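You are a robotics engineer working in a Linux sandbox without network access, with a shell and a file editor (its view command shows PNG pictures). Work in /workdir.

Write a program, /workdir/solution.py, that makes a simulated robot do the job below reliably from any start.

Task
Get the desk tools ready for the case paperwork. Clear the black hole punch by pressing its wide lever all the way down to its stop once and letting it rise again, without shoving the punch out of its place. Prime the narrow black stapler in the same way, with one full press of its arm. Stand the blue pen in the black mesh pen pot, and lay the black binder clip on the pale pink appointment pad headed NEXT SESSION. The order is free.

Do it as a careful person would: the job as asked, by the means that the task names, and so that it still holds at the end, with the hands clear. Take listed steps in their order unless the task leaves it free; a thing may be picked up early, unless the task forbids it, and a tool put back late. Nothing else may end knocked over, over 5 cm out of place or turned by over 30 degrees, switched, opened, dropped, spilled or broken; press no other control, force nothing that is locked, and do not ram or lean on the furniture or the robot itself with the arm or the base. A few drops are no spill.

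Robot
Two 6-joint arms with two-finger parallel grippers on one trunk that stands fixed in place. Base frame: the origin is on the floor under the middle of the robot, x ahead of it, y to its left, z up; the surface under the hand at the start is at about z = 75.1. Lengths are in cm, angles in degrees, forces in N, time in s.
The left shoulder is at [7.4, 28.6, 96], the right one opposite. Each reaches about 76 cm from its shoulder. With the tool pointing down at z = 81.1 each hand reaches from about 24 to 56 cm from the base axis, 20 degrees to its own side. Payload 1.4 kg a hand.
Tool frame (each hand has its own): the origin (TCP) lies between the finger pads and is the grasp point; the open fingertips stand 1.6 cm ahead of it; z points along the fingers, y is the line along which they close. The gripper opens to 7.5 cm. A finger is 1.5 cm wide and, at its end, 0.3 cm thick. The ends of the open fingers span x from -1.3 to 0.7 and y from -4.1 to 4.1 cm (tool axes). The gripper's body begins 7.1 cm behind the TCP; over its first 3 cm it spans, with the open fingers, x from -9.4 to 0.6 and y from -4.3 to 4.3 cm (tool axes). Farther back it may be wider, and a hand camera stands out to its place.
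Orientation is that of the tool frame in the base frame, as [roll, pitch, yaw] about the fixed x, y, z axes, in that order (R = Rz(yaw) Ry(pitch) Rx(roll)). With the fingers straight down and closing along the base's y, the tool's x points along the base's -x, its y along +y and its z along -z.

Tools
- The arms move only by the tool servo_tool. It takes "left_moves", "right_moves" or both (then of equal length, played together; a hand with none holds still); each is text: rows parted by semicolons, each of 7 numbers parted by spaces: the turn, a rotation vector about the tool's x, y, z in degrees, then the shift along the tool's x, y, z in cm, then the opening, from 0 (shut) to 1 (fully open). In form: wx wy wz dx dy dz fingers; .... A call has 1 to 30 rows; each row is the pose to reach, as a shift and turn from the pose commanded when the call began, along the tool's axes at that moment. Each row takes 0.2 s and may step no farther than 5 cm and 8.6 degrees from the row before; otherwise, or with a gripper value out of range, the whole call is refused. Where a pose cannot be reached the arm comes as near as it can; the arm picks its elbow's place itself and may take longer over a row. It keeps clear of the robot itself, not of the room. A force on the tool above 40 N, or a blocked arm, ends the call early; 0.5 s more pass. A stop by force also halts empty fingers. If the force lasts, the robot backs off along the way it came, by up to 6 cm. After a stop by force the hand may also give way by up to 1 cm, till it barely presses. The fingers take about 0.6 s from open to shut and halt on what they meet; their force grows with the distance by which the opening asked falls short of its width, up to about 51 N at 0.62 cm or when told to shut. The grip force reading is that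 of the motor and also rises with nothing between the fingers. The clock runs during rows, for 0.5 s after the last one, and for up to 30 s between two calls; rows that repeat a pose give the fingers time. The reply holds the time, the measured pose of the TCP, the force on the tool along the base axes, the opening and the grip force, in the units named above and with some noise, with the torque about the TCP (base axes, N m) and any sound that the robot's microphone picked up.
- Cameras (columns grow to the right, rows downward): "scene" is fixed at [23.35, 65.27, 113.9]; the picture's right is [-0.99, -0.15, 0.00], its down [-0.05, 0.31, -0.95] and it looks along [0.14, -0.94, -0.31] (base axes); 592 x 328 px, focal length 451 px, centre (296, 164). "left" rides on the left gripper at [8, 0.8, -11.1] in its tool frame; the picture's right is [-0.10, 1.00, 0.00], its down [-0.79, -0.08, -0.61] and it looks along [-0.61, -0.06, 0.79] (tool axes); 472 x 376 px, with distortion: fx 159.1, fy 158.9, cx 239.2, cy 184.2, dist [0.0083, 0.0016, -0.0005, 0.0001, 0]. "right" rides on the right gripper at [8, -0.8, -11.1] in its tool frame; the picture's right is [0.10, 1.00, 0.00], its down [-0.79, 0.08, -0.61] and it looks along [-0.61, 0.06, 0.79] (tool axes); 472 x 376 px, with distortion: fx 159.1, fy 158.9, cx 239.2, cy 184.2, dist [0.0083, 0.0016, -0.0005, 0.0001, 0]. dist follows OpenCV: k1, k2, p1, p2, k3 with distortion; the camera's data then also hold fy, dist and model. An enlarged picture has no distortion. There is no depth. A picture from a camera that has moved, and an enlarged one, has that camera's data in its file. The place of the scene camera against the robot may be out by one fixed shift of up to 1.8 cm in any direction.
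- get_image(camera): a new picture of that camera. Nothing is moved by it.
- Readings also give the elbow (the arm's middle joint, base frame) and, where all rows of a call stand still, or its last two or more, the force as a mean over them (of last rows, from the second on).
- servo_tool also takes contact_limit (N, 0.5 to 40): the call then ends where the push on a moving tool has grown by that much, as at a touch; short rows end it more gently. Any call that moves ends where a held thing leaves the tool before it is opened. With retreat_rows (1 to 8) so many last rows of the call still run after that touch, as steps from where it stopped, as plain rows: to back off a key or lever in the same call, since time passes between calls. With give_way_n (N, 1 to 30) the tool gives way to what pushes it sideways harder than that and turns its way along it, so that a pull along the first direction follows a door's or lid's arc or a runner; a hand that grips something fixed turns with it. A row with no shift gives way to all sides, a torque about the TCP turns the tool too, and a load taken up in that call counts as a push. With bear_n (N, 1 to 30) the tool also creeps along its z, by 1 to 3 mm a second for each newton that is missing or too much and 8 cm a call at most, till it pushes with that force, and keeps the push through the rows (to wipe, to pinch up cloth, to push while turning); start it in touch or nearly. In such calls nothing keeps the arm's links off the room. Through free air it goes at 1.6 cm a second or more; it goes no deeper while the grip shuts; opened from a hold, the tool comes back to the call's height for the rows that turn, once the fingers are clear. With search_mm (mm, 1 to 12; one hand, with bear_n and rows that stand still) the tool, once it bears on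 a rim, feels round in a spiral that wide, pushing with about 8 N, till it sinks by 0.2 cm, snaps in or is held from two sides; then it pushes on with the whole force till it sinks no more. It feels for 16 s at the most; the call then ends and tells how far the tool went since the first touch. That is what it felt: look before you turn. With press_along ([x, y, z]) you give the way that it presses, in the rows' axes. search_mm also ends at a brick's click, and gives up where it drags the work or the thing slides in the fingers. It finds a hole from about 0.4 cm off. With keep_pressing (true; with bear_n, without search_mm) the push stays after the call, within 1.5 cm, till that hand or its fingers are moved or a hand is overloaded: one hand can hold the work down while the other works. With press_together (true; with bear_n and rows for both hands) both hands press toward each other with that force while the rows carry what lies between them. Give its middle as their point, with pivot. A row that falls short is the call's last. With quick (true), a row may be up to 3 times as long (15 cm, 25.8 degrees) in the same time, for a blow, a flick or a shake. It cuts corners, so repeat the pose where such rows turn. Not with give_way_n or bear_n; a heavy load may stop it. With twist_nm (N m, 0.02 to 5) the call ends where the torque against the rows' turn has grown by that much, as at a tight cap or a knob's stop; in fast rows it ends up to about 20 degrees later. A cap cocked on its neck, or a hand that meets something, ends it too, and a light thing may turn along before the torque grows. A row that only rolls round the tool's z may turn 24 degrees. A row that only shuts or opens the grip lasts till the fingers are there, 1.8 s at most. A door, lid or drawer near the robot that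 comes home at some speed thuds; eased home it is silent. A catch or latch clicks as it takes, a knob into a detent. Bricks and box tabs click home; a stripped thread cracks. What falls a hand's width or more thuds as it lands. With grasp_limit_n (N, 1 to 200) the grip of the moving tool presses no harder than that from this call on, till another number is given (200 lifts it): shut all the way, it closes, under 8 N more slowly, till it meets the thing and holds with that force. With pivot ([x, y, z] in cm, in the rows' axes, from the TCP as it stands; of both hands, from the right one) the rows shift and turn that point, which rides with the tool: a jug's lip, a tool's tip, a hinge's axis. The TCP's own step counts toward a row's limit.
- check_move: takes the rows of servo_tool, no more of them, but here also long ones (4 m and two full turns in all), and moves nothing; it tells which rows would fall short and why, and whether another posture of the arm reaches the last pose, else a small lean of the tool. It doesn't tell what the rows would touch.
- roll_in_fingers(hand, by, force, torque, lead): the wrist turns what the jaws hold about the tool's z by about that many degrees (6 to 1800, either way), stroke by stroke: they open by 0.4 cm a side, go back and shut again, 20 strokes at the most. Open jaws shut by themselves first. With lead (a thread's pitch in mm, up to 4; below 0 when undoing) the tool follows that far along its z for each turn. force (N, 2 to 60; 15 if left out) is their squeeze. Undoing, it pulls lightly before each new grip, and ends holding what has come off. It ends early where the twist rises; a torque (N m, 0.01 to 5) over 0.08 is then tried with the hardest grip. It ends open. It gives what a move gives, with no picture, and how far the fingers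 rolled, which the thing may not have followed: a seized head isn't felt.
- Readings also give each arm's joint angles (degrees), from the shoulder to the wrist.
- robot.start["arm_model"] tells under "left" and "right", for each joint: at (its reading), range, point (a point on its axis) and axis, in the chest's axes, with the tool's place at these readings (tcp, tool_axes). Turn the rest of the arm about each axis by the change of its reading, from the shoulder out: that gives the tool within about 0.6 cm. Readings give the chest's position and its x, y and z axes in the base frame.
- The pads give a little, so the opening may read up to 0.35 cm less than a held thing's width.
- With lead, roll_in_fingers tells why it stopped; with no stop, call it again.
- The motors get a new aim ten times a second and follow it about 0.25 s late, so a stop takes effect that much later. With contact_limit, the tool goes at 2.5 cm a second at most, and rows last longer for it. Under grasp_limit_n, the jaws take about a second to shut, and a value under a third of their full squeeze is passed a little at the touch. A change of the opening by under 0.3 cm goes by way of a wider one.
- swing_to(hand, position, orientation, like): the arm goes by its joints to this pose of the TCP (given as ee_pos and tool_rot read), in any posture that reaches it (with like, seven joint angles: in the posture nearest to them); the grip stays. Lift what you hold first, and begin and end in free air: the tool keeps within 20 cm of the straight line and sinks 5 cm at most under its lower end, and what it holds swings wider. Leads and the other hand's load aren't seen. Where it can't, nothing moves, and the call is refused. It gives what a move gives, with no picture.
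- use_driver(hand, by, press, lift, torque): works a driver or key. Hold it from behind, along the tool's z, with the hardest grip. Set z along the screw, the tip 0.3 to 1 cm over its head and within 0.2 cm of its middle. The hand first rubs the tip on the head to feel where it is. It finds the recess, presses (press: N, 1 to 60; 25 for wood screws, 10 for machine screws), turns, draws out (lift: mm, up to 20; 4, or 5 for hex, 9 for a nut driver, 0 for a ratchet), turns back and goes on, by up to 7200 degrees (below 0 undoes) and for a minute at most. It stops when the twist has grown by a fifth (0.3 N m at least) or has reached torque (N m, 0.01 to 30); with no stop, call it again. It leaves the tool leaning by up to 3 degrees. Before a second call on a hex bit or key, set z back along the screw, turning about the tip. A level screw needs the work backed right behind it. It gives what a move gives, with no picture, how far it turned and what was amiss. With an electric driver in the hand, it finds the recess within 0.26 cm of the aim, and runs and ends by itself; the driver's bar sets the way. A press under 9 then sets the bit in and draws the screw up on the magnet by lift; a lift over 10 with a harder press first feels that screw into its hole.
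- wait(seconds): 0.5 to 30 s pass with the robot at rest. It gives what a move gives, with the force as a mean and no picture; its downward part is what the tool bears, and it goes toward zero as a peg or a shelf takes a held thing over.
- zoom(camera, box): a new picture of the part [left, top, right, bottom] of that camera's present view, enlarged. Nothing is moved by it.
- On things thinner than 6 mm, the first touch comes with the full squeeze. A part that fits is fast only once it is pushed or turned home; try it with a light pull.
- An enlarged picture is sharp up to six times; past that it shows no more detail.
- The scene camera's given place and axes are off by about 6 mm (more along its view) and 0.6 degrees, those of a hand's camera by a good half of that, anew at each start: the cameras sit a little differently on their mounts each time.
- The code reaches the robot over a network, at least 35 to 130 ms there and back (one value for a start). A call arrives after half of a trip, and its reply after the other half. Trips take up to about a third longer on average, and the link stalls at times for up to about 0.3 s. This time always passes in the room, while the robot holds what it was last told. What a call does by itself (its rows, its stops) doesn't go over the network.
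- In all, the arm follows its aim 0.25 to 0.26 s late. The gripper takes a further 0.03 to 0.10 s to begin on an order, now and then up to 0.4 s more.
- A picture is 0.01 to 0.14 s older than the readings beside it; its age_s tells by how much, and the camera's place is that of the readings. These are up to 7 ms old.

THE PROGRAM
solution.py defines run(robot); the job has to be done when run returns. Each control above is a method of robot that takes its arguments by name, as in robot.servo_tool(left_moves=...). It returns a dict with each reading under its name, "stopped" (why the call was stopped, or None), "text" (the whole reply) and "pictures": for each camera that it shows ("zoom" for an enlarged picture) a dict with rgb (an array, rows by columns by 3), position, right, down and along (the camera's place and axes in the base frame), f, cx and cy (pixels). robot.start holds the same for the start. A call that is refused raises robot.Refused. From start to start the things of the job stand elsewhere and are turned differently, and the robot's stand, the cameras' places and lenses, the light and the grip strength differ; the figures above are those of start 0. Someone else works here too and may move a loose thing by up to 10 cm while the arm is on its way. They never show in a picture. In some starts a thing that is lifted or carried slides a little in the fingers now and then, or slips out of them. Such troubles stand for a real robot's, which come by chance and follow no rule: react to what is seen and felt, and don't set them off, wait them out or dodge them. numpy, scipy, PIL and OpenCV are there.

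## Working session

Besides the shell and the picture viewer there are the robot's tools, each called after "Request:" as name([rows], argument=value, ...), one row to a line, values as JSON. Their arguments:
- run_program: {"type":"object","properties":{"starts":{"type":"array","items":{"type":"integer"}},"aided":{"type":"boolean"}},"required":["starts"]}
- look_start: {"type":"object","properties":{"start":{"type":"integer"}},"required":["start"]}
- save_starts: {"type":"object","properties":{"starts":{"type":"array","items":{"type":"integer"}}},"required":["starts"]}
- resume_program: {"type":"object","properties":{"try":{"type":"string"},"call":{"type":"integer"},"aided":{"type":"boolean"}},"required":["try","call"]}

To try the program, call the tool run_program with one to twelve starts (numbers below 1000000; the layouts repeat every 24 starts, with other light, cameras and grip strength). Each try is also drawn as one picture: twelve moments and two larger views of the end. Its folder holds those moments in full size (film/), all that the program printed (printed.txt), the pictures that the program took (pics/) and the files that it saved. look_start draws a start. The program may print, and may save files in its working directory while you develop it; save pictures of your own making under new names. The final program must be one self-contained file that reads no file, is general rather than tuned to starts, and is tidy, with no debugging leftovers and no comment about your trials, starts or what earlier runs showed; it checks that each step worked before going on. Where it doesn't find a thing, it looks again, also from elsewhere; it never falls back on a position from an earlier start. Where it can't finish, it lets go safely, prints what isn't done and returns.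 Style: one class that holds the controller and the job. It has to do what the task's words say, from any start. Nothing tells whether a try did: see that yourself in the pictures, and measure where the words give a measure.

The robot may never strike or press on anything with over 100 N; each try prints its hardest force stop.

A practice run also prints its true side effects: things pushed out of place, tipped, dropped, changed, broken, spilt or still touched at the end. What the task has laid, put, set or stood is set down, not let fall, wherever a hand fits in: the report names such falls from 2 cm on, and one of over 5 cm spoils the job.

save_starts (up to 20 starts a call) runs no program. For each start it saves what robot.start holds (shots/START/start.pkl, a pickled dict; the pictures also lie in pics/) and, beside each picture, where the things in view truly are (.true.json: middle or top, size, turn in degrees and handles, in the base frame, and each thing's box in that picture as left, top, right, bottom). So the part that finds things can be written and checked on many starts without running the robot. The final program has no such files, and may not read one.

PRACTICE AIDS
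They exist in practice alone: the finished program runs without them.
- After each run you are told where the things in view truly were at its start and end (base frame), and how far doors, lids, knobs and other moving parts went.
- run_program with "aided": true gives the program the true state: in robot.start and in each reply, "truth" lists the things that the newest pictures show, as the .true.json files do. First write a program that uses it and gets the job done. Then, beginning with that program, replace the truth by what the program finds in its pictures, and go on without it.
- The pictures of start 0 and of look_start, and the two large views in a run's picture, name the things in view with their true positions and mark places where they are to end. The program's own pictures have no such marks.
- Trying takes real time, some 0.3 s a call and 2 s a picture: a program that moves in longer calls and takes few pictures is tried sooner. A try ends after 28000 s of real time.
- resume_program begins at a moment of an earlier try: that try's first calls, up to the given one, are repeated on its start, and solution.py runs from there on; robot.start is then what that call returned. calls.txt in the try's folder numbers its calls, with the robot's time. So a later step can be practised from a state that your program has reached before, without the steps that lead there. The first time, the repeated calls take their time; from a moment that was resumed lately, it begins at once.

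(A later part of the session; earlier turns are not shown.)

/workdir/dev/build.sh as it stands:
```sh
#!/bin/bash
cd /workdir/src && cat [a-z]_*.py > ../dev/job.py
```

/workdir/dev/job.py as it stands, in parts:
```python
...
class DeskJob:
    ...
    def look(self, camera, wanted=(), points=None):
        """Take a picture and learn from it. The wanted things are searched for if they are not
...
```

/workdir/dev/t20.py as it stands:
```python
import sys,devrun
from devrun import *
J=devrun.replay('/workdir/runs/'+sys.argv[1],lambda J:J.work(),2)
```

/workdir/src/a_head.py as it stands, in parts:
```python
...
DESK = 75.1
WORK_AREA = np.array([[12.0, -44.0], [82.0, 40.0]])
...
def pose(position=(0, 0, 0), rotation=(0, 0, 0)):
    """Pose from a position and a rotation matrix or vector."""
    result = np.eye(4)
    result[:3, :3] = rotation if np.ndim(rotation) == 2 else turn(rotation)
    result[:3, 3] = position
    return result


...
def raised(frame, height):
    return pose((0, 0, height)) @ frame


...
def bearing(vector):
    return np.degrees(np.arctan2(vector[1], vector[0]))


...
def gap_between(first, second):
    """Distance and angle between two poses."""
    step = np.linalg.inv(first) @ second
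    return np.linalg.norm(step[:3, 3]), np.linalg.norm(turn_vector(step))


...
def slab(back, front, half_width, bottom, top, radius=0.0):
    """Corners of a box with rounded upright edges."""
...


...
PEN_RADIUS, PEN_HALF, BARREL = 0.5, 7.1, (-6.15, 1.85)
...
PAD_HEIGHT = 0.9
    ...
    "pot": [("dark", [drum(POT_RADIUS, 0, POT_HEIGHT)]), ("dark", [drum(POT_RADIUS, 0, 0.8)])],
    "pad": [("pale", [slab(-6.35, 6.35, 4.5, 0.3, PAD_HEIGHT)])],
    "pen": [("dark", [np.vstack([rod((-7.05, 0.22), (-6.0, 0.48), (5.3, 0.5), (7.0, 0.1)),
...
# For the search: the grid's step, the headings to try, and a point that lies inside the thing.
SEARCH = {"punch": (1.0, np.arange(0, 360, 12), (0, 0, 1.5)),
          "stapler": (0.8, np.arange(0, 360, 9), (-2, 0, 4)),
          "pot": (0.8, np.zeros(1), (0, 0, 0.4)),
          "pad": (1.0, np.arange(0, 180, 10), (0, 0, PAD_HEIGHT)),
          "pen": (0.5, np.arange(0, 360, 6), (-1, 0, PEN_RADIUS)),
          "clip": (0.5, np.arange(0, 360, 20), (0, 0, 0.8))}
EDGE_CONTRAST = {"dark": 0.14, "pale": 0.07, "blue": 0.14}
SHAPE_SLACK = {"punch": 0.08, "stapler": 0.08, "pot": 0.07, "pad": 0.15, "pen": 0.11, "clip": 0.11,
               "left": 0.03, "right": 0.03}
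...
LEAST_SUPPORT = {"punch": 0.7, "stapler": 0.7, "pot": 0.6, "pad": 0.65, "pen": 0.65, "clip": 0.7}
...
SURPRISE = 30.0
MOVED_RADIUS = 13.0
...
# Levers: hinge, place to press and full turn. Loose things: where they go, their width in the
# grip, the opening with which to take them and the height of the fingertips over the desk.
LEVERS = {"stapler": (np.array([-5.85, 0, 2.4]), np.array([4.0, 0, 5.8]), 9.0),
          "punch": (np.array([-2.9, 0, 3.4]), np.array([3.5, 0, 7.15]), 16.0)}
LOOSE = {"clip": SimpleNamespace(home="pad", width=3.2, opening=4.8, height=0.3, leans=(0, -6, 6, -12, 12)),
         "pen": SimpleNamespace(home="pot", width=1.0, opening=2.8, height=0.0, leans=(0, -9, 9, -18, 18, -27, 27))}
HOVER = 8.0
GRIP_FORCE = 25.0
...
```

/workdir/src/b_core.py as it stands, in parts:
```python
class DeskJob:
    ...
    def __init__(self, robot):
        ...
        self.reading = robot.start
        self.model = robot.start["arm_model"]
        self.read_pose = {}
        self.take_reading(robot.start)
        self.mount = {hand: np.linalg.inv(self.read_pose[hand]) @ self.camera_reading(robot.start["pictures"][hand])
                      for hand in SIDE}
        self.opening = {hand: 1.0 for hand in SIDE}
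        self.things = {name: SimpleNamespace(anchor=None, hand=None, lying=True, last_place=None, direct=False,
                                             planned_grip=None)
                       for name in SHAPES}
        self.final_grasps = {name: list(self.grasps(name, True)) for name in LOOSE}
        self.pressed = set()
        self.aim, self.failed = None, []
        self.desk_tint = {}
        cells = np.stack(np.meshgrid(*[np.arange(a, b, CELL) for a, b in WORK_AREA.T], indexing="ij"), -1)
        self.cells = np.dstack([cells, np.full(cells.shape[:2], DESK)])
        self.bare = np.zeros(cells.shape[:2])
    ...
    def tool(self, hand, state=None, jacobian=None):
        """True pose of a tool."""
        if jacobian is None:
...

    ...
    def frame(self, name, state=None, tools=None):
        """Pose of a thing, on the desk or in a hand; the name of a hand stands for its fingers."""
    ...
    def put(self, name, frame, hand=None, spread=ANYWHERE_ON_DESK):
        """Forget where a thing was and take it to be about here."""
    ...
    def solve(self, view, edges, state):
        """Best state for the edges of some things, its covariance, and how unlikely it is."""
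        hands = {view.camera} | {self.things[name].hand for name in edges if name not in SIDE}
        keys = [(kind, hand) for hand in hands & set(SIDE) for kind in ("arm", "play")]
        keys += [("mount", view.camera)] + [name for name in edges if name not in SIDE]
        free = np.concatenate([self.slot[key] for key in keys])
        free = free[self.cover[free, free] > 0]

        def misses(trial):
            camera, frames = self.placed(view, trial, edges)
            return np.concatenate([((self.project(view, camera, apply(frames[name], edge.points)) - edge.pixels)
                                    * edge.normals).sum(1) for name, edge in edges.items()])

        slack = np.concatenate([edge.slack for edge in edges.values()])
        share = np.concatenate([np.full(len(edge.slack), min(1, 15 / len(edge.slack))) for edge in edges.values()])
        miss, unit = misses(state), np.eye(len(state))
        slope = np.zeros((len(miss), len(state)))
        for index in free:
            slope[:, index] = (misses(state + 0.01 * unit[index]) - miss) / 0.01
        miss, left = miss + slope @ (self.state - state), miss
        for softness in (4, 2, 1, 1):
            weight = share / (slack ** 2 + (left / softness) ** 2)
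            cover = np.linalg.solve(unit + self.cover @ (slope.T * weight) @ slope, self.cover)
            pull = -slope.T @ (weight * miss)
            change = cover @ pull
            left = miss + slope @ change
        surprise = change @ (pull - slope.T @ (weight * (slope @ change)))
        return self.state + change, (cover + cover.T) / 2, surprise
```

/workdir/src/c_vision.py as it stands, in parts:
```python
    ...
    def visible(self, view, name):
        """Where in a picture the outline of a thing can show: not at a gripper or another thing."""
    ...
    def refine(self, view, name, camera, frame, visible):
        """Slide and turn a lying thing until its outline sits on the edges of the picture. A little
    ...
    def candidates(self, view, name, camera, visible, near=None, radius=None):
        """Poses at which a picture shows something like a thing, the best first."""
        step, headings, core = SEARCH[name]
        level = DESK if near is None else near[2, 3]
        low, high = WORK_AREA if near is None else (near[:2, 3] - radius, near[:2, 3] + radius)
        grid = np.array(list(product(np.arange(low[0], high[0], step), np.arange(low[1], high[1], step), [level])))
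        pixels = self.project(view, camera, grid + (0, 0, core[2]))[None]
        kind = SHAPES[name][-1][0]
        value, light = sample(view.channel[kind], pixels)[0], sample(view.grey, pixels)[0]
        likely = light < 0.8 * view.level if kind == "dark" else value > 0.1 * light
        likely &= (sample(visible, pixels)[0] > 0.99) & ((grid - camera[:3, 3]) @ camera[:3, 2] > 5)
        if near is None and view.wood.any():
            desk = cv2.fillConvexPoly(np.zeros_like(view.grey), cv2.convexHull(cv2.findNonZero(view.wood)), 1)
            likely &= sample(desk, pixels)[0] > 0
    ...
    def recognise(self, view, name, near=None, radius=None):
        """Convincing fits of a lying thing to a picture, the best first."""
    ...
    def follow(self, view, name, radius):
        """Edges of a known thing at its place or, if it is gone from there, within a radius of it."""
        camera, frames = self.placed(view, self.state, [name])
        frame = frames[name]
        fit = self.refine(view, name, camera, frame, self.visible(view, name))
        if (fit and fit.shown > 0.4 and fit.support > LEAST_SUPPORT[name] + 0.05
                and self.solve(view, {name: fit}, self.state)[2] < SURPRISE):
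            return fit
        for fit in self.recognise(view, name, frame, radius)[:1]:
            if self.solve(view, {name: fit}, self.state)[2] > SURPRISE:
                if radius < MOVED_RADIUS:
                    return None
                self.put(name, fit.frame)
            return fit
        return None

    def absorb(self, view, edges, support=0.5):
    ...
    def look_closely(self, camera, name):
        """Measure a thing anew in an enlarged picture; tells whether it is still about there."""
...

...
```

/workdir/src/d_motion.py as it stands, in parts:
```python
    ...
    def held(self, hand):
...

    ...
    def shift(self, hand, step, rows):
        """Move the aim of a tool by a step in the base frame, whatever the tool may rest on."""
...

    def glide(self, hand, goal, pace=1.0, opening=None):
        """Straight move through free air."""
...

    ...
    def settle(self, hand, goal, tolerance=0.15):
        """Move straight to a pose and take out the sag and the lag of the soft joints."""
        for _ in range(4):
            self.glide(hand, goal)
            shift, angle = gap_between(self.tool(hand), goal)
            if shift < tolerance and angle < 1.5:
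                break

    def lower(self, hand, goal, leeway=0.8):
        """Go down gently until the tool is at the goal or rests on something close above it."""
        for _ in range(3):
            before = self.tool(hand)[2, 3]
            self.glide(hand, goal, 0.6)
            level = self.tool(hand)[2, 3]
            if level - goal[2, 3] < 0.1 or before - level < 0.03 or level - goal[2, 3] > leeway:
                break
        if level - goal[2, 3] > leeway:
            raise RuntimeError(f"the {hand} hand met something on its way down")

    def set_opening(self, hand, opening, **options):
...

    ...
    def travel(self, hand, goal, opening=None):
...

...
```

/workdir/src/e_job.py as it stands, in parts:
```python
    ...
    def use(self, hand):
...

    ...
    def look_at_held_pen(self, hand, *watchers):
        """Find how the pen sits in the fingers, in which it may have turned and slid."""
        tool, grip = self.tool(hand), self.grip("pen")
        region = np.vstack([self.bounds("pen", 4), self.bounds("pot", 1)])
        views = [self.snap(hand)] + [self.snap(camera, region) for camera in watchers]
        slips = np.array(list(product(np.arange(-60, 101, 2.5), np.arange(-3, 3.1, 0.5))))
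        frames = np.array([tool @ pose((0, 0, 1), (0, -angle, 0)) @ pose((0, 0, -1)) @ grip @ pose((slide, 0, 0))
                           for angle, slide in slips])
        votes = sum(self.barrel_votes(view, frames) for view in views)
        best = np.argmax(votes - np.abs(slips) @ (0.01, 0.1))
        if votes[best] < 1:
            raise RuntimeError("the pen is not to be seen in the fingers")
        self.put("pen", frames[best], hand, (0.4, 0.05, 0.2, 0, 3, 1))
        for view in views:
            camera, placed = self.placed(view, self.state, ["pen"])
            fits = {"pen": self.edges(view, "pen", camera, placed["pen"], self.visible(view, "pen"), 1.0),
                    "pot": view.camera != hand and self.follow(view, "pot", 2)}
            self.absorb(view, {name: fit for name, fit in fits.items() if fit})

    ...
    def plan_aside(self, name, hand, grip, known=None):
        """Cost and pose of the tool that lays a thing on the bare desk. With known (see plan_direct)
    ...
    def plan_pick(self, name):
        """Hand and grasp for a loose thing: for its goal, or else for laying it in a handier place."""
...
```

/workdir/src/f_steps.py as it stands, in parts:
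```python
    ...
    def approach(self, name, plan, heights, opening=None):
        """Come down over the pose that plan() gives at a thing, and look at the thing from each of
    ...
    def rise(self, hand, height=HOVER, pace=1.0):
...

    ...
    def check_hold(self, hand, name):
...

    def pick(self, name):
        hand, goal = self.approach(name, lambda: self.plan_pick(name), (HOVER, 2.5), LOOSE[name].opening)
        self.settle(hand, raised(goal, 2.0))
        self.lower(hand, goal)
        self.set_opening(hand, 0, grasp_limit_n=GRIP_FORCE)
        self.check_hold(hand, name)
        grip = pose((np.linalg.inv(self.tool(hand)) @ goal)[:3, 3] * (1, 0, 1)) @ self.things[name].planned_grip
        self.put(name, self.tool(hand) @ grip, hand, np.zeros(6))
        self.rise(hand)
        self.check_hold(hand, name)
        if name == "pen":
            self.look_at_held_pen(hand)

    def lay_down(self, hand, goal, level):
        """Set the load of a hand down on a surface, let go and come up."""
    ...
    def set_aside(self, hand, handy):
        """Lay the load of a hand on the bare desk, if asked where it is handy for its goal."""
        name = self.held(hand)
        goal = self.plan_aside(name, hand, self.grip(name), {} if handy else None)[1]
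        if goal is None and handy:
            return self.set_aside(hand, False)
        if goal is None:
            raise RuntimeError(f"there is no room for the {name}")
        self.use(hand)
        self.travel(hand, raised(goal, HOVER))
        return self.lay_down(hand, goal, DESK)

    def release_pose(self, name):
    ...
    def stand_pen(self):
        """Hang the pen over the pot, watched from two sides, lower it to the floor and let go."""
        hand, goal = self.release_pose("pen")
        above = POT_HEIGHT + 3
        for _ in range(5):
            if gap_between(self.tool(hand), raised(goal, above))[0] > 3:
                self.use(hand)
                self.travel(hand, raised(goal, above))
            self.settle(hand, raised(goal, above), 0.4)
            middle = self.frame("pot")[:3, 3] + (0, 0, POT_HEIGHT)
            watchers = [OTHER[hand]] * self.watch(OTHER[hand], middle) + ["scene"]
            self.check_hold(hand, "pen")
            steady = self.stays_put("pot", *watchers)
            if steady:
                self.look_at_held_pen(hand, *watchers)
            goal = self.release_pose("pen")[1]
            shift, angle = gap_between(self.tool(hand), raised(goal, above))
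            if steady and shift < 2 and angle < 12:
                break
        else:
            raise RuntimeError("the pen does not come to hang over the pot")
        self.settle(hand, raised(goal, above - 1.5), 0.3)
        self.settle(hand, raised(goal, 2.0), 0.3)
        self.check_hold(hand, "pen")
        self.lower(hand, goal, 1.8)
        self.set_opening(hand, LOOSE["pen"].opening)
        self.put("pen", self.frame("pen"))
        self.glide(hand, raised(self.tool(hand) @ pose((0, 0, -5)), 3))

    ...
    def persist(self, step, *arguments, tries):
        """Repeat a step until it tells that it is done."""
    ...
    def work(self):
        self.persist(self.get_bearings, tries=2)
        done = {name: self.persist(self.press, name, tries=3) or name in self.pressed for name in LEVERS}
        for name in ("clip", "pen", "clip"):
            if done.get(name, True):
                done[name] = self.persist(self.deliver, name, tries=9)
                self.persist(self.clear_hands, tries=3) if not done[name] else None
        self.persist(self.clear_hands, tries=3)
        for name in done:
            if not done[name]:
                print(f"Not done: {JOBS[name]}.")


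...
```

```bash
cd /workdir/src; python - <<'EOF'
import re
def sub(f,a,b):
    s=open(f).read(); assert s.count(a)==1,(f,a,s.count(a)); open(f,'w').write(s.replace(a,b))
sub('a_head.py','slab(-6.35, 6.35, 4.5, 0.3, PAD_HEIGHT)','slab(-6.35, 6.35, 4.35, 0.3, PAD_HEIGHT)')
sub('a_head.py','"pad": 0.15, "pen": 0.11','"pad": 0.19, "pen": 0.11')
sub('a_head.py','''SEARCH = {"punch": (1.0, np.arange(0, 360, 12), (0, 0, 1.5)),
          "stapler": (0.8, np.arange(0, 360, 9), (-2, 0, 4)),
          "pot": (0.8, np.zeros(1), (0, 0, 0.4)),
          "pad": (1.0, np.arange(0, 180, 10), (0, 0, PAD_HEIGHT)),
          "pen": (0.5, np.arange(0, 360, 6), (-1, 0, PEN_RADIUS)),
          "clip": (0.5, np.arange(0, 360, 20), (0, 0, 0.8))}''',
'''SEARCH = {"punch": (1.0, np.arange(-180, 180, 12), (0, 0, 1.5)),
          "stapler": (0.8, np.arange(-180, 180, 9), (-2, 0, 4)),
          "pot": (0.8, np.zeros(1), (0, 0, 0.4)),
          "pad": (1.0, np.arange(-90, 90, 10), (0, 0, PAD_HEIGHT)),
          "pen": (0.5, np.arange(-180, 180, 6), (-1, 0, PEN_RADIUS)),
          "clip": (0.5, np.arange(-180, 180, 20), (0, 0, 0.8))}''')
sub('c_vision.py','''        level = DESK if near is None else near[2, 3]
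        low, high = WORK_AREA if near is None else (near[:2, 3] - radius, near[:2, 3] + radius)
''','''        level, (low, high) = DESK, WORK_AREA
        if near is not None:
            level, low, high = near[2, 3], near[:2, 3] - radius, near[:2, 3] + radius
            headings = bearing(near[:3, 0]) + headings[abs(headings) <= 90]
''')
sub('b_core.py','''        return self.state + change, (cover + cover.T) / 2, surprise''',
'''        return self.state + change, (cover + cover.T) / 2, surprise if np.median(abs(left) / slack) < 2 else np.inf''')
sub('c_vision.py','''        fit = self.refine(view, name, camera, frame, self.visible(view, name))
        if (fit and fit.shown > 0.4 and fit.support > LEAST_SUPPORT[name] + 0.05
                and self.solve(view, {name: fit}, self.state)[2] < SURPRISE):
            return fit
        for fit in self.recognise(view, name, frame, radius)[:1]:
            if self.solve(view, {name: fit}, self.state)[2] > SURPRISE:
                if radius < MOVED_RADIUS:
                    return None
                self.put(name, fit.frame)
            return fit
        return None
''','''        here = self.refine(view, name, camera, frame, self.visible(view, name))
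        if not (here and here.shown > 0.4 and here.support > LEAST_SUPPORT[name] - 0.1
                and self.solve(view, {name: here}, self.state)[2] < SURPRISE):
            here = None
        if here and here.support > LEAST_SUPPORT[name] + 0.05:
            return here
        for fit in self.recognise(view, name, frame, radius)[:1]:
            if self.solve(view, {name: fit}, self.state)[2] < SURPRISE:
                return fit
            if radius >= MOVED_RADIUS and (not here or fit.support > here.support + 0.1):
                self.put(name, fit.frame)
                return fit
        return here
''')
sub('d_motion.py','''            shift, angle = gap_between(self.tool(hand), goal)
            if shift < tolerance and angle < 1.5:
                break
''','''            shift, angle = gap_between(self.tool(hand), goal)
            if shift > 3:
                raise RuntimeError(f"the {hand} hand is held up")
            if shift < tolerance and angle < 1.5:
                break
''')
sub('d_motion.py','''    def lower(self, hand, goal, leeway=0.8):
        """Go down gently until the tool is at the goal or rests on something close above it."""
        for _ in range(3):
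            before = self.tool(hand)[2, 3]
            self.glide(hand, goal, 0.6)
            level = self.tool(hand)[2, 3]
            if level - goal[2, 3] < 0.1 or before - level < 0.03 or level - goal[2, 3] > leeway:
                break
        if level - goal[2, 3] > leeway:
            raise RuntimeError(f"the {hand} hand met something on its way down")
''','''    def lower(self, hand, goal, leeway):
        """Go down gently until the tool is at the goal or rests lightly on something close above it."""
        self.glide(hand, goal, 0.6)
        short = self.tool(hand)[2, 3] - goal[2, 3]
        for _ in range(5):
            if short < 0.12:
                break
            step = min(short, 0.7)
            self.glide(hand, raised(goal, short - step), 0.6)
            before, short = short, self.tool(hand)[2, 3] - goal[2, 3]
            if before - short < 0.25 * step:
                self.shift(hand, (0, 0, step), 3)
                break
        if short > leeway:
            raise RuntimeError(f"the {hand} hand met something on its way down")
''')
sub('a_head.py','''grip, the opening with which to take them and the height of the fingertips over the desk.''','''grip, the opening with which to take them, the height of the fingertips over the desk and
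# how far the hand may go on to make sure of that.''')
sub('a_head.py','''LOOSE = {"clip": SimpleNamespace(home="pad", width=3.2, opening=4.8, height=0.3, leans=(0, -6, 6, -12, 12)),
         "pen": SimpleNamespace(home="pot", width=1.0, opening=2.8, height=0.0, leans=(0, -9, 9, -18, 18, -27, 27))}''',
'''LOOSE = {"clip": SimpleNamespace(home="pad", width=3.2, opening=4.8, height=0.3, further=0.1,
                                 leans=(0, -6, 6, -12, 12)),
         "pen": SimpleNamespace(home="pot", width=1.0, opening=2.8, height=0.0, further=0.5,
                                leans=(0, -9, 9, -18, 18, -27, 27))}''')
sub('f_steps.py','''        hand, goal = self.approach(name, lambda: self.plan_pick(name), (HOVER, 2.5), LOOSE[name].opening)
        self.settle(hand, raised(goal, 2.0))
        self.lower(hand, goal)
        self.set_opening(hand, 0, grasp_limit_n=GRIP_FORCE)
        self.check_hold(hand, name)
        grip = pose((np.linalg.inv(self.tool(hand)) @ goal)[:3, 3] * (1, 0, 1)) @ self.things[name].planned_grip
        self.put(name, self.tool(hand) @ grip, hand, np.zeros(6))
        self.rise(hand)
        self.check_hold(hand, name)
        if name == "pen":
            self.look_at_held_pen(hand)
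''','''        loose, thing = LOOSE[name], self.things[name]
        hand, goal = self.approach(name, lambda: self.plan_pick(name), (HOVER, 2.5), loose.opening)
        self.settle(hand, raised(goal, 2.0))
        self.lower(hand, raised(goal, -loose.further), loose.further + 0.9)
        self.set_opening(hand, 0, grasp_limit_n=GRIP_FORCE)
        self.check_hold(hand, name)
        thing.taken_at = self.tool(hand)
        miss = (goal - thing.taken_at)[:2, 3] @ thing.taken_at[:2, :3]
        self.put(name, thing.taken_at @ pose(miss * (1, 0, 1)) @ thing.planned_grip, hand, np.zeros(6))
        self.rise(hand)
        self.check_hold(hand, name)
        if name == "pen":
            self.look_at_held_pen(hand)
''')
sub('b_core.py','planned_grip=None)','planned_grip=None, taken_at=None)')
sub('f_steps.py','''        """Lay the load of a hand on the bare desk, if asked where it is handy for its goal."""
        name = self.held(hand)
        goal = self.plan_aside(name, hand, self.grip(name), {} if handy else None)[1]
        if goal is None and handy:
            return self.set_aside(hand, False)
        if goal is None:
            raise RuntimeError(f"there is no room for the {name}")
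        self.use(hand)
        self.travel(hand, raised(goal, HOVER))
        return self.lay_down(hand, goal, DESK)
''','''        """Lay the load of a hand on the bare desk: if asked, where it is handy for its goal, and
        for want of other room back where it was taken."""
        name = self.held(hand)
        goals = (self.plan_aside(name, hand, self.grip(name), known)[1] for known in [{}] * handy + [None])
        self.aim = goal = next((goal for goal in goals if goal is not None), self.things[name].taken_at)
        self.use(hand)
        self.travel(hand, raised(goal, HOVER))
        self.lay_down(hand, goal, DESK)
''')
sub('f_steps.py','''        self.check_hold(hand, "pen")
        self.lower(hand, goal, 1.8)
''','''        self.check_hold(hand, "pen")
        if not any(self.look_closely(camera, "pot") for camera in watchers) or gap_between(pot, self.frame("pot"))[0] > 2:
            self.rise(hand, above)
            raise RuntimeError("the pot is no longer around the pen")
        self.lower(hand, goal, 1.8)
''')
sub('f_steps.py','''        self.settle(hand, raised(goal, above - 1.5), 0.3)
''','''        pot, self.aim = self.frame("pot"), goal
        self.settle(hand, raised(goal, above - 1.5), 0.3)
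''')
sub('f_steps.py','''                self.persist(self.clear_hands, tries=3) if not done[name] else None
''','''                if not done[name]:
                    self.persist(self.clear_hands, tries=3)
''')
sub('e_job.py','np.abs(slips) @ (0.01, 0.1)','np.abs(slips) @ (0.025, 0.2)')
EOF
bash ../dev/build.sh; cd ../dev; OMP_NUM_THREADS=1 python t20.py 011_start1 | grep -v '^   c' | head -40 | cut -c1-200
```

```text
> survey left c0
  pic0 c1 left f525: left(x) 0.17
  pic1 c2 left f159: 
  pic2 c3 left f556: stapler 0.91 [0.0 1.1 -3]
  pic3 c4 left f637: pot 0.86 [0.4 -0.9 0]
  pic4 c5 left f637: pad 0.73 [-1.0 1.1 -2]
  pic5 c6 left f636: pen 0.91 [1.0 -0.2 -3]
  pic6 c7 left f637: clip 0.98 [0.7 0.5 -2]
  pic7 c9 left f525: left(x) 0.14
  pic8 c10 left f159: pot 1.00 [0.8 -0.7 0] | pad 1.00 [-0.8 1.2 -2] | pen 0.92 [1.1 -0.0 -3] | clip 1.00 [0.8 0.7 -2]
  pic9 c11 left f637: punch 0.85 [0.2 0.3 -3]
  pic10 c13 left f530: left(x) 0.29
  pic11 c14 left f159: punch 0.98 [0.2 0.1 -3] | stapler 0.96 [0.1 0.6 -2] | pen 0.96 [1.0 -0.1 -2] | clip 1.00 [0.8 0.5 -1]
  pic12 c16 left f530: left 0.97
  pic13 c17 left f159: punch 0.97 [0.2 0.4 -1] | stapler 0.93 [0.2 0.6 -1] | pot 0.76 [0.4 0.1 0] | pad 0.71 [-0.3 1.3 -1] | pen 1.00 [0.6 0.4 -1] | clip 1.00 [0.5 0.6 -0]
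> survey right c18
  pic14 c19 right f508: right(x) 0.08
  pic15 c20 right f159: punch 0.93 [0.0 0.2 -1] | stapler 1.00 [-0.0 0.3 -0] | pad 1.00 [-0.2 0.7 -1] | pen 0.94 [0.2 0.3 -0] | clip 1.00 [0.1 0.2 0]
  pic16 c22 right f503: right 0.97
  pic17 c23 right f159: punch 0.92 [0.3 0.2 -0] | stapler 1.00 [0.2 0.3 -0] | pot 0.85 [0.4 0.1 0] | pad 0.99 [0.1 0.7 -0] | pen 0.96 [0.4 0.3 -0] | clip 1.00 [0.3 0.3 0]
  pic18 c25 right f159: punch 0.97 [0.2 0.1 -0] | stapler 0.99 [0.2 0.2 -0] | pot 0.79 [0.4 0.1 0] | pad 0.87 [0.1 0.6 -1] | pen 1.00 [0.4 0.3 -1] | clip 1.00 [0.3 0.2 0]
  pic19 c27 right f159: punch 0.99 [0.2 0.1 -0] | stapler 0.95 [0.1 0.2 -0] | pad 0.98 [0.1 0.6 -1] | pen 0.97 [0.3 0.3 -1] | clip 0.92 [0.2 0.2 0]
> press stapler c27
  plan_press stapler right [ 35.07 -17.04  82.48] heading 24 pitch 10 lean 0 [ 24.  20. 118.  33.  90.  -0.] 0.0s False
  pic20 c30 right f357: stapler 0.99 [0.1 0.1 -1] | pad 0.82 [0.2 0.6 -1]
  pic21 c32 right f281: stapler 0.98 [-0.2 -0.1 -1] | pad 0.93 [0.4 0.7 -1]
81.96/4    c39 t51.1 right n3 at [ 35.32 -17.02  81.4 ] read [35.38, -16.93, 81.29] F [-1.2, 0.8, 5.7] gap 0.0 
81.40/6    c40 t52.4 right n3 at [ 35.34 -17.02  81.3 ] read [35.4, -16.93, 81.19] F [-3.1, -1.1, 9.6] gap 0.0 
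81.30/10    c41 t53.5 right n3 at [ 35.33 -17.01  81.26] read [35.39, -16.92, 81.15] F [-3.1, -1.0, 12.7] gap 0.0 
81.26/13    c42 t57.3 right n16 at [ 34.62 -17.5   83.39] read [34.65, -17.41, 83.28] F [-0.4, 0.8, -2.0] gap 0.0 
83.39/-2
  pic22 c44 right f355: stapler 0.97 [0.0 0.2 -0] | pad 0.99 [0.3 0.5 -1]
> press punch c44
  plan_press punch right [43.66 -8.81 83.83] heading 29 pitch 10 lean 0 [29. 41. 81. 48. 90. -0.] 0.0s False
replay differs at 45: get_image vs servo_tool
```

```bash
cd /workdir/src; python - <<'EOF'
def sub(f,a,b):
    s=open(f).read(); assert s.count(a)==1,(f,a,s.count(a)); open(f,'w').write(s.replace(a,b))
sub('f_steps.py','''        if not any(self.look_closely(camera, "pot") for camera in watchers) or gap_between(pot, self.frame("pot"))[0] > 2:
''','''        self.look(watchers[0], ["pot"])
        if gap_between(pot, self.frame("pot"))[0] > 2:
''')
EOF
bash ../dev/build.sh; cd ..; cat solution.py
```

```text
import sys; sys.path.insert(0,'/workdir/dev')
import devrun
def run(robot): devrun.run(robot, lambda J: J.work())
```

Request:
run_program(starts=[48,50,53,57], aided=true)

```text
start 48: the program ran to its end; ended at 175 s after 107 calls; force stops 0; side effects: none; picture: runs/012_start48/film.png
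truly, at the start (base frame, cm): hole punch lever middle [38.4, -10.3, 80.9], turned to -0.0 degrees (shut 0.0, open 16.0); stapler arm middle [25.5, -19.8, 79.2], turned to -0.0 degrees (shut 0.0, open 9.0); pen middle [48.2, 6.7, 75.6], turned -143.0 degrees; pen pot top [55.6, -0.1, 75.5], turned 147.0 degrees; binder clip middle [18.8, -7.5, 75.9], turned 132.0 degrees; appointment pad middle [53.5, -21.8, 75.5], turned -147.0 degrees; green tapping pad middle [30.4, -37.5, 79.4], slid to -0.0 (shut 0.0, open 0.6); stapler middle [25.6, -19.7, 76.7], turned -135.0 degrees; yellow tapping pad middle [25.5, -42.4, 79.4], slid to -0.0 (shut 0.0, open 0.6); hole punch middle [39.2, -11.0, 77.0], turned -135.0 degrees; counter pointer middle [33.5, -43.9, 78.9], turned to 0.0 degrees (shut 0.0, open 243.0); tap counter middle [28.3, -45.3, 76.9], turned -135.0 degrees; red tapping pad middle [20.5, -47.4, 79.4], slid to -0.0 (shut 0.0, open 0.6); zero button middle [26.5, -51.0, 79.3], slid to -0.0 (shut 0.0, open 0.6); pen pot middle [55.6, -0.1, 80.0], turned 147.0 degrees; metronome weight middle [46.1, -57.4, 89.8], slid to -0.0 (shut -3.0, open 2.8)
truly, at the end (base frame, cm): hole punch lever middle [38.5, -10.3, 80.9], turned to -0.0 degrees (shut 0.0, open 16.0); stapler arm middle [25.5, -19.8, 79.2], turned to -0.0 degrees (shut 0.0, open 9.0); pen middle [56.1, -0.2, 81.3], turned 147.0 degrees; pen pot top [55.7, -0.1, 75.5], turned 147.0 degrees; binder clip middle [18.8, -7.5, 75.9], turned 132.0 degrees; appointment pad middle [53.5, -21.8, 75.5], turned -147.0 degrees; yellow tapping pad middle [25.5, -42.4, 79.4], slid to -0.0 (shut 0.0, open 0.6); green tapping pad middle [30.4, -37.5, 79.4], slid to -0.0 (shut 0.0, open 0.6); red tapping pad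 middle [20.5, -47.4, 79.4], slid to -0.0 (shut 0.0, open 0.6); counter pointer middle [33.5, -43.9, 78.9], turned to 0.0 degrees (shut 0.0, open 243.0); zero button middle [26.5, -51.0, 79.3], slid to -0.0 (shut 0.0, open 0.6); tap counter middle [28.3, -45.3, 76.9], turned -135.0 degrees; dial middle [13.8, -55.5, 79.9], turned to 0.0 degrees (shut 0.0, open 355.0); kitchen timer middle [13.8, -55.5, 76.8], turned -135.0 degrees; stapler middle [25.6, -19.7, 76.7], turned -135.0 degrees; index card middle [29.0, -61.5, 75.2], turned -133.0 degrees
truly, parts that move: hole punch lever turns from 0 (shut) to 16 (open) degrees: -0 at the start, -0 to 16 on the way, -0 at the end; stapler arm turns from 0 (shut) to 9 (open) degrees: -0 at the start, -0 to 9 on the way, -0 at the end; green tapping pad slides from 0 (shut) to 6 (open) mm: -0 at the start, -0 to -0 on the way, -0 at the end; yellow tapping pad slides from 0 (shut) to 6 (open) mm: -0 at the start, -0 to -0 on the way, -0 at the end; counter pointer turns from 0 (shut) to 243 (open) degrees: 0 at the start, 0 to 0 on the way, 0 at the end; red tapping pad slides from 0 (shut) to 6 (open) mm: -0 at the start, -0 to -0 on the way, -0 at the end; zero button slides from 0 (shut) to 6 (open) mm: -0 at the start, -0 to -0 on the way, -0 at the end; metronome weight slides from -30 (shut) to 28 (open) mm: -0 at the start, -0 to -0 on the way, -0 at the end

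start 50: the program ran to its end; ended at 181 s after 115 calls; force stops 0; side effects: none; picture: runs/012_start50/film.png
truly, at the start (base frame, cm): hole punch lever middle [38.7, -10.0, 80.9], turned to -0.0 degrees (shut 0.0, open 16.0); stapler arm middle [25.8, -19.5, 79.2], turned to -0.0 degrees (shut 0.0, open 9.0); pen middle [33.5, 6.2, 75.6], turned -88.0 degrees; pen pot top [54.2, 4.7, 75.5], turned -18.0 degrees; binder clip middle [22.1, -6.4, 75.9], turned -140.0 degrees; appointment pad middle [53.7, -18.6, 75.5], turned 141.0 degrees; stapler middle [25.9, -19.4, 76.7], turned -135.0 degrees; hole punch middle [39.5, -10.7, 77.0], turned -135.0 degrees; green tapping pad middle [30.4, -37.5, 79.4], slid to -0.0 (shut 0.0, open 0.6); yellow tapping pad middle [25.5, -42.4, 79.4], slid to -0.0 (shut 0.0, open 0.6); pen pot middle [54.2, 4.7, 80.0], turned -18.0 degrees; counter pointer middle [33.5, -43.9, 78.9], turned to 0.0 degrees (shut 0.0, open 243.0); tap counter middle [28.3, -45.2, 76.9], turned -135.0 degrees; red tapping pad middle [20.5, -47.4, 79.4], slid to -0.0 (shut 0.0, open 0.6); zero button middle [26.5, -51.0, 79.3], slid to -0.0 (shut 0.0, open 0.6); ink pad middle [57.2, -33.8, 75.7], turned -135.0 degrees
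truly, at the end (base frame, cm): hole punch lever middle [38.7, -10.0, 80.9], turned to -0.0 degrees (shut 0.0, open 16.0); stapler arm middle [25.8, -19.5, 79.2], turned to -0.0 degrees (shut 0.0, open 9.0); pen middle [55.6, 6.2, 82.1], turned -123.0 degrees; pen pot top [54.2, 4.8, 75.5], turned -18.0 degrees; binder clip middle [22.1, -6.4, 75.9], turned -140.0 degrees; appointment pad middle [53.7, -18.6, 75.5], turned 141.0 degrees; yellow tapping pad middle [25.5, -42.4, 79.4], slid to -0.0 (shut 0.0, open 0.6); green tapping pad middle [30.4, -37.5, 79.4], slid to -0.0 (shut 0.0, open 0.6); counter pointer middle [33.5, -43.9, 78.9], turned to 0.0 degrees (shut 0.0, open 243.0); red tapping pad middle [20.5, -47.4, 79.4], slid to -0.0 (shut 0.0, open 0.6); zero button middle [26.5, -51.0, 79.3], slid to -0.0 (shut 0.0, open 0.6); tap counter middle [28.3, -45.2, 76.9], turned -135.0 degrees; metronome weight middle [46.1, -57.4, 89.8], slid to -0.0 (shut -3.0, open 2.8); dial middle [13.8, -55.5, 79.9], turned to 0.0 degrees (shut 0.0, open 355.0); kitchen timer middle [13.8, -55.5, 76.8], turned -135.0 degrees; metronome catch middle [43.7, -57.0, 77.9], slid to 2.8 (shut 0.0, open 2.8)
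truly, parts that move: hole punch lever turns from 0 (shut) to 16 (open) degrees: -0 at the start, -0 to 16 on the way, -0 at the end; stapler arm turns from 0 (shut) to 9 (open) degrees: -0 at the start, -0 to 9 on the way, -0 at the end; green tapping pad slides from 0 (shut) to 6 (open) mm: -0 at the start, -0 to -0 on the way, -0 at the end; yellow tapping pad slides from 0 (shut) to 6 (open) mm: -0 at the start, -0 to -0 on the way, -0 at the end; counter pointer turns from 0 (shut) to 243 (open) degrees: 0 at the start, 0 to 0 on the way, 0 at the end; red tapping pad slides from 0 (shut) to 6 (open) mm: -0 at the start, -0 to -0 on the way, -0 at the end; zero button slides from 0 (shut) to 6 (open) mm: -0 at the start, -0 to -0 on the way, -0 at the end; ink pad lid turns from 0 (shut) to 180 (open) degrees: 180 at the start, 180 to 180 on the way, 180 at the end

start 53: the program ran to its end; ended at 277 s after 162 calls; force stops 0; side effects: none; picture: runs/012_start53/film.png
truly, at the start (base frame, cm): hole punch lever middle [43.9, -11.9, 80.9], turned to -0.0 degrees (shut 0.0, open 16.0); stapler arm middle [30.9, -21.4, 79.2], turned to -0.0 degrees (shut 0.0, open 9.0); pen middle [48.6, 9.8, 75.6], turned 9.0 degrees; pen pot top [66.8, 7.2, 75.5], turned -49.0 degrees; binder clip middle [33.2, 0.6, 75.9], turned -78.0 degrees; appointment pad middle [54.2, -24.8, 75.5], turned 63.0 degrees; stapler middle [31.0, -21.3, 76.7], turned -135.0 degrees; hole punch middle [44.6, -12.7, 77.0], turned -135.0 degrees; green tapping pad middle [33.9, -41.0, 79.4], slid to -0.0 (shut 0.0, open 0.6); yellow tapping pad middle [29.0, -46.0, 79.4], slid to -0.0 (shut 0.0, open 0.6); counter pointer middle [37.0, -47.4, 78.9], turned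 to 0.0 degrees (shut 0.0, open 243.0); tap counter middle [31.8, -48.8, 76.9], turned -135.0 degrees; red tapping pad middle [24.0, -50.9, 79.4], slid to -0.0 (shut 0.0, open 0.6); zero button middle [30.1, -54.5, 79.3], slid to -0.0 (shut 0.0, open 0.6); ink pad middle [62.4, -35.7, 75.7], turned -135.0 degrees; hourglass middle [59.4, -49.5, 81.3], turned -135.0 degrees
truly, at the end (base frame, cm): hole punch lever middle [43.9, -11.9, 80.9], turned to -0.0 degrees (shut 0.0, open 16.0); stapler arm middle [31.0, -21.4, 79.2], turned to -0.0 degrees (shut 0.0, open 9.0); pen middle [68.7, 6.4, 82.1], turned -21.0 degrees; pen pot top [66.8, 7.2, 75.5], turned -49.0 degrees; binder clip middle [54.3, -24.9, 76.8], turned -83.0 degrees; appointment pad middle [54.2, -24.8, 75.5], turned 63.0 degrees; yellow tapping pad middle [29.0, -46.0, 79.4], slid to -0.0 (shut 0.0, open 0.6); green tapping pad middle [33.9, -41.0, 79.4], slid to -0.0 (shut 0.0, open 0.6); red tapping pad middle [24.0, -50.9, 79.4], slid to -0.0 (shut 0.0, open 0.6); counter pointer middle [37.0, -47.4, 78.9], turned to 0.0 degrees (shut 0.0, open 243.0); tap counter middle [31.8, -48.8, 76.9], turned -135.0 degrees; zero button middle [30.1, -54.5, 79.3], slid to -0.0 (shut 0.0, open 0.6); dial middle [17.3, -59.0, 79.9], turned to 0.0 degrees (shut 0.0, open 355.0); stapler middle [31.1, -21.3, 76.7], turned -135.0 degrees; kitchen timer middle [17.3, -59.0, 76.8], turned -135.0 degrees; metronome weight middle [49.6, -61.0, 89.8], slid to -0.0 (shut -3.0, open 2.8)
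truly, parts that move: hole punch lever turns from 0 (shut) to 16 (open) degrees: -0 at the start, -0 to 16 on the way, -0 at the end; stapler arm turns from 0 (shut) to 9 (open) degrees: -0 at the start, -0 to 9 on the way, -0 at the end; green tapping pad slides from 0 (shut) to 6 (open) mm: -0 at the start, -0 to -0 on the way, -0 at the end; yellow tapping pad slides from 0 (shut) to 6 (open) mm: -0 at the start, -0 to -0 on the way, -0 at the end; counter pointer turns from 0 (shut) to 243 (open) degrees: 0 at the start, 0 to 0 on the way, 0 at the end; red tapping pad slides from 0 (shut) to 6 (open) mm: -0 at the start, -0 to -0 on the way, -0 at the end; zero button slides from 0 (shut) to 6 (open) mm: -0 at the start, -0 to -0 on the way, -0 at the end; top desk drawer slides from 0 (shut) to 400 (open) mm: 0 at the start, 0 to 0 on the way, 0 at the end

start 57: the program ran to its end; ended at 284 s after 170 calls; force stops 0; side effects: none; picture: runs/012_start57/film.png
truly, at the start (base frame, cm): hole punch lever middle [46.6, -2.1, 80.9], turned to -0.0 degrees (shut 0.0, open 16.0); stapler arm middle [33.7, -11.5, 79.2], turned to -0.0 degrees (shut 0.0, open 9.0); pen middle [62.9, 20.9, 75.6], turned -150.0 degrees; pen pot top [49.9, 14.3, 75.5], turned -18.0 degrees; binder clip middle [36.1, 6.0, 75.9], turned -178.0 degrees; appointment pad middle [64.1, -7.0, 75.5], turned -32.0 degrees; stapler middle [33.8, -11.4, 76.7], turned -135.0 degrees; pen pot middle [49.9, 14.3, 80.0], turned -18.0 degrees; hole punch middle [47.4, -2.8, 77.0], turned -135.0 degrees; green tapping pad middle [30.4, -37.5, 79.4], slid to -0.0 (shut 0.0, open 0.6); yellow tapping pad middle [25.5, -42.4, 79.4], slid to -0.0 (shut 0.0, open 0.6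); counter pointer middle [33.5, -43.9, 78.9], turned to 0.0 degrees (shut 0.0, open 243.0); tap counter middle [28.3, -45.2, 76.9], turned -135.0 degrees; ink pad middle [65.2, -25.8, 75.7], turned -135.0 degrees
truly, at the end (base frame, cm): hole punch lever middle [46.7, -2.1, 80.9], turned to -0.0 degrees (shut 0.0, open 16.0); stapler arm middle [33.7, -11.5, 79.2], turned to -0.0 degrees (shut 0.0, open 9.0); pen middle [50.4, 14.3, 81.4], turned 161.0 degrees; pen pot top [49.9, 14.3, 75.5], turned -18.0 degrees; binder clip middle [63.7, -7.5, 76.8], turned 113.0 degrees; appointment pad middle [64.1, -7.0, 75.5], turned -32.0 degrees; yellow tapping pad middle [25.5, -42.4, 79.4], slid to -0.0 (shut 0.0, open 0.6); green tapping pad middle [30.4, -37.5, 79.4], slid to -0.0 (shut 0.0, open 0.6); counter pointer middle [33.5, -43.9, 78.9], turned to 0.0 degrees (shut 0.0, open 243.0); red tapping pad middle [20.5, -47.4, 79.4], slid to -0.0 (shut 0.0, open 0.6); zero button middle [26.5, -51.0, 79.3], slid to -0.0 (shut 0.0, open 0.6); tap counter middle [28.3, -45.2, 76.9], turned -135.0 degrees; dial middle [13.8, -55.5, 79.9], turned to 0.0 degrees (shut 0.0, open 355.0); kitchen timer middle [13.8, -55.5, 76.8], turned -135.0 degrees; metronome catch middle [43.7, -57.0, 77.9], slid to 2.8 (shut 0.0, open 2.8); index card middle [29.0, -61.5, 75.2], turned -133.0 degrees
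truly, parts that move: hole punch lever turns from 0 (shut) to 16 (open) degrees: -0 at the start, -0 to 16 on the way, -0 at the end; stapler arm turns from 0 (shut) to 9 (open) degrees: -0 at the start, -0 to 9 on the way, -0 at the end; green tapping pad slides from 0 (shut) to 6 (open) mm: -0 at the start, -0 to -0 on the way, -0 at the end; yellow tapping pad slides from 0 (shut) to 6 (open) mm: -0 at the start, -0 to -0 on the way, -0 at the end; counter pointer turns from 0 (shut) to 243 (open) degrees: 0 at the start, 0 to 0 on the way, 0 at the end; top desk drawer slides from 0 (shut) to 400 (open) mm: 0 at the start, 0 to 0 on the way, 0 at the end; metronome catch slides from 0 (shut) to 28 (open) mm: 28 at the start, 28 to 28 on the way, 28 at the end; ink pad lid turns from 0 (shut) to 180 (open) degrees: 180 at the start, 180 to 180 on the way, 180 at the end
```

```bash
cd /workdir; for s in 48 50; do echo == $s; grep -vE '^  pic' runs/012_start$s/log.txt | cut -c1-200 | uniq | head -60; done
```

```text
== 48
> survey left c0
> survey right c22
> press stapler c30
  plan_press stapler right [ 28.76 -16.44  82.48] heading 31 pitch 10 lean 0 [ 31.   9. 131.  29.  90.   0.] 0.0s False
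82.92/2 82.46/4 82.04/4 81.47/6 81.34/11 81.31/16 81.30/22 83.69/-2
> press punch c49
  plan_press punch right [37.05 -8.13 83.83] heading 35 pitch 10 lean 0 [35. 30. 99. 41. 90.  0.] 0.0s False
84.20/3 84.04/4 83.77/6 83.48/7 83.18/8 82.81/10 82.52/11 82.16/14 82.12/16 82.09/20 84.60/-3
> clip_is_home c71
> pick clip c71
Trouble: no hand can take the clip to the pad.
> recover c71
> clip_is_home c71
> pick clip c71
Trouble: no hand can take the clip to the pad.
> recover c71
> clip_is_home c71
> pick clip c71
Trouble: no hand can take the clip to the pad.
> recover c71
> clip_is_home c71
> pick clip c71
Trouble: no hand can take the clip to the pad.
> recover c71
> clip_is_home c71
> pick clip c71
Trouble: no hand can take the clip to the pad.
> recover c71
> clip_is_home c71
> pick clip c71
Trouble: no hand can take the clip to the pad.
> recover c71
> clip_is_home c71
> pick clip c71
Trouble: no hand can take the clip to the pad.
> recover c71
> clip_is_home c71
> pick clip c71
Trouble: no hand can take the clip to the pad.
> recover c71
> clip_is_home c71
> pick clip c71
Trouble: no hand can take the clip to the pad.
> pen_is_home c72
> pick pen c72
  plan_pick pen left [52.89 10.39 76.79] heading 37 pitch 0 lean -9 [17. 64. 55. 53. 85. 54.] 0.4s True
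76.97/5   lower c83 off [ 0.01 -0.02  0.67] F [5.3, -0.6, 5.2]
> look_at_held_pen left c85
  votes left 5.1 n845
  gap 1.08 grip [ 5.1  -0.13  1.8 ] angle -2 est [48.25  6.89 81.2 ] true [47.5, 6.8, 81.1] 4
> stand_pen c86
  release_pose pen left [57.26  0.22 87.83] heading -30 pitch 73 lean 0 [ 30.  40. 106. -39.  90.  -0.] 0.0s True
> look_at_held_pen left right scene c90
  votes left 5.0 n845
  votes right 3.2 n845
  votes scene 3.3 n845
  gap 1.08 grip [ 5.17 -0.13  1.58] angle -0 est [56.41  0.43 95.32] true [55.8, 0.0, 95.3] 73
  release_pose pen left [57.38  0.04 87.83] heading -30 pitch 75 lean 0 [ 30.  41. 107. -43.  90.  -0.] 0.0s True
  lower c97 off [ 0.07 -0.04  0.06] F [-1.0, 0.5, 2.4]
> pen_is_home c99
== 50
> survey left c0
> survey right c24
> press stapler c33
  plan_press stapler right [ 27.57 -16.23  82.48] heading 33 pitch 10 lean 0 [ 33.   8. 133.  29.  90.   0.] 0.0s False
82.98/3 82.52/6 81.98/5 81.52/6 81.48/13 81.44/18 83.70/-2
> press punch c49
  plan_press punch right [35.8  -7.87 83.83] heading 37 pitch 10 lean 0 [ 37.  28. 101.  40.  90.  -0.] 0.0s False
84.28/4 84.11/5 83.85/5 83.50/8 83.17/9 82.84/10 82.50/12 82.20/15 82.15/18 82.11/20 84.61/-3
> clip_is_home c71
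> pick clip c71
Trouble: no hand can take the clip to the pad.
> recover c71
> clip_is_home c71
> pick clip c71
Trouble: no hand can take the clip to the pad.
> recover c71
> clip_is_home c71
> pick clip c71
Trouble: no hand can take the clip to the pad.
> recover c71
> clip_is_home c71
> pick clip c71
Trouble: no hand can take the clip to the pad.
> recover c71
> clip_is_home c71
> pick clip c71
Trouble: no hand can take the clip to the pad.
> recover c71
> clip_is_home c71
> pick clip c71
Trouble: no hand can take the clip to the pad.
> recover c71
> clip_is_home c71
> pick clip c71
Trouble: no hand can take the clip to the pad.
> recover c71
> clip_is_home c71
> pick clip c71
Trouble: no hand can take the clip to the pad.
> recover c71
> clip_is_home c71
> pick clip c71
Trouble: no hand can take the clip to the pad.
> pen_is_home c72
> pick pen c72
  plan_pick pen right [32.5  11.88 76.79] heading -268 pitch 0 lean -9 [ 63.  68.  47.  60.  98. -30.] 0.3s True
77.35/2   lower c86 off [0.13 0.34 1.06] F [-0.3, -1.2, 2.4]
> look_at_held_pen right c88
  votes right 5.3 n845
  gap 1.02 grip [ 5.66 -0.08  2.08] angle -5 est [32.49  6.71 82.91] true [33.7, 5.8, 82.8] 7
> stand_pen c89
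  release_pose pen right [54.35  6.46 88.46] heading 37 pitch 70 lean 0 [ 37.  41. 100. -31.  90.   0.] 0.0s True
> look_at_held_pen right left scene c93
  votes right 5.2 n845
  votes left 3.2 n845
  votes scene 2.3 n845
  gap 1.0 grip [ 5.76 -0.11  1.71] angle -0 est [53.72  6.19 95.48] true [54.7, 5.4, 95.2] 70
  release_pose pen right [54.36  6.33 88.43] heading 37 pitch 75 lean 0 [ 37.  42. 104. -41.  90.   0.] 0.0s True
  lower c104 off [-0.02  0.14  0.1 ] F [-3.2, -2.0, 2.5]
> pen_is_home c106
```

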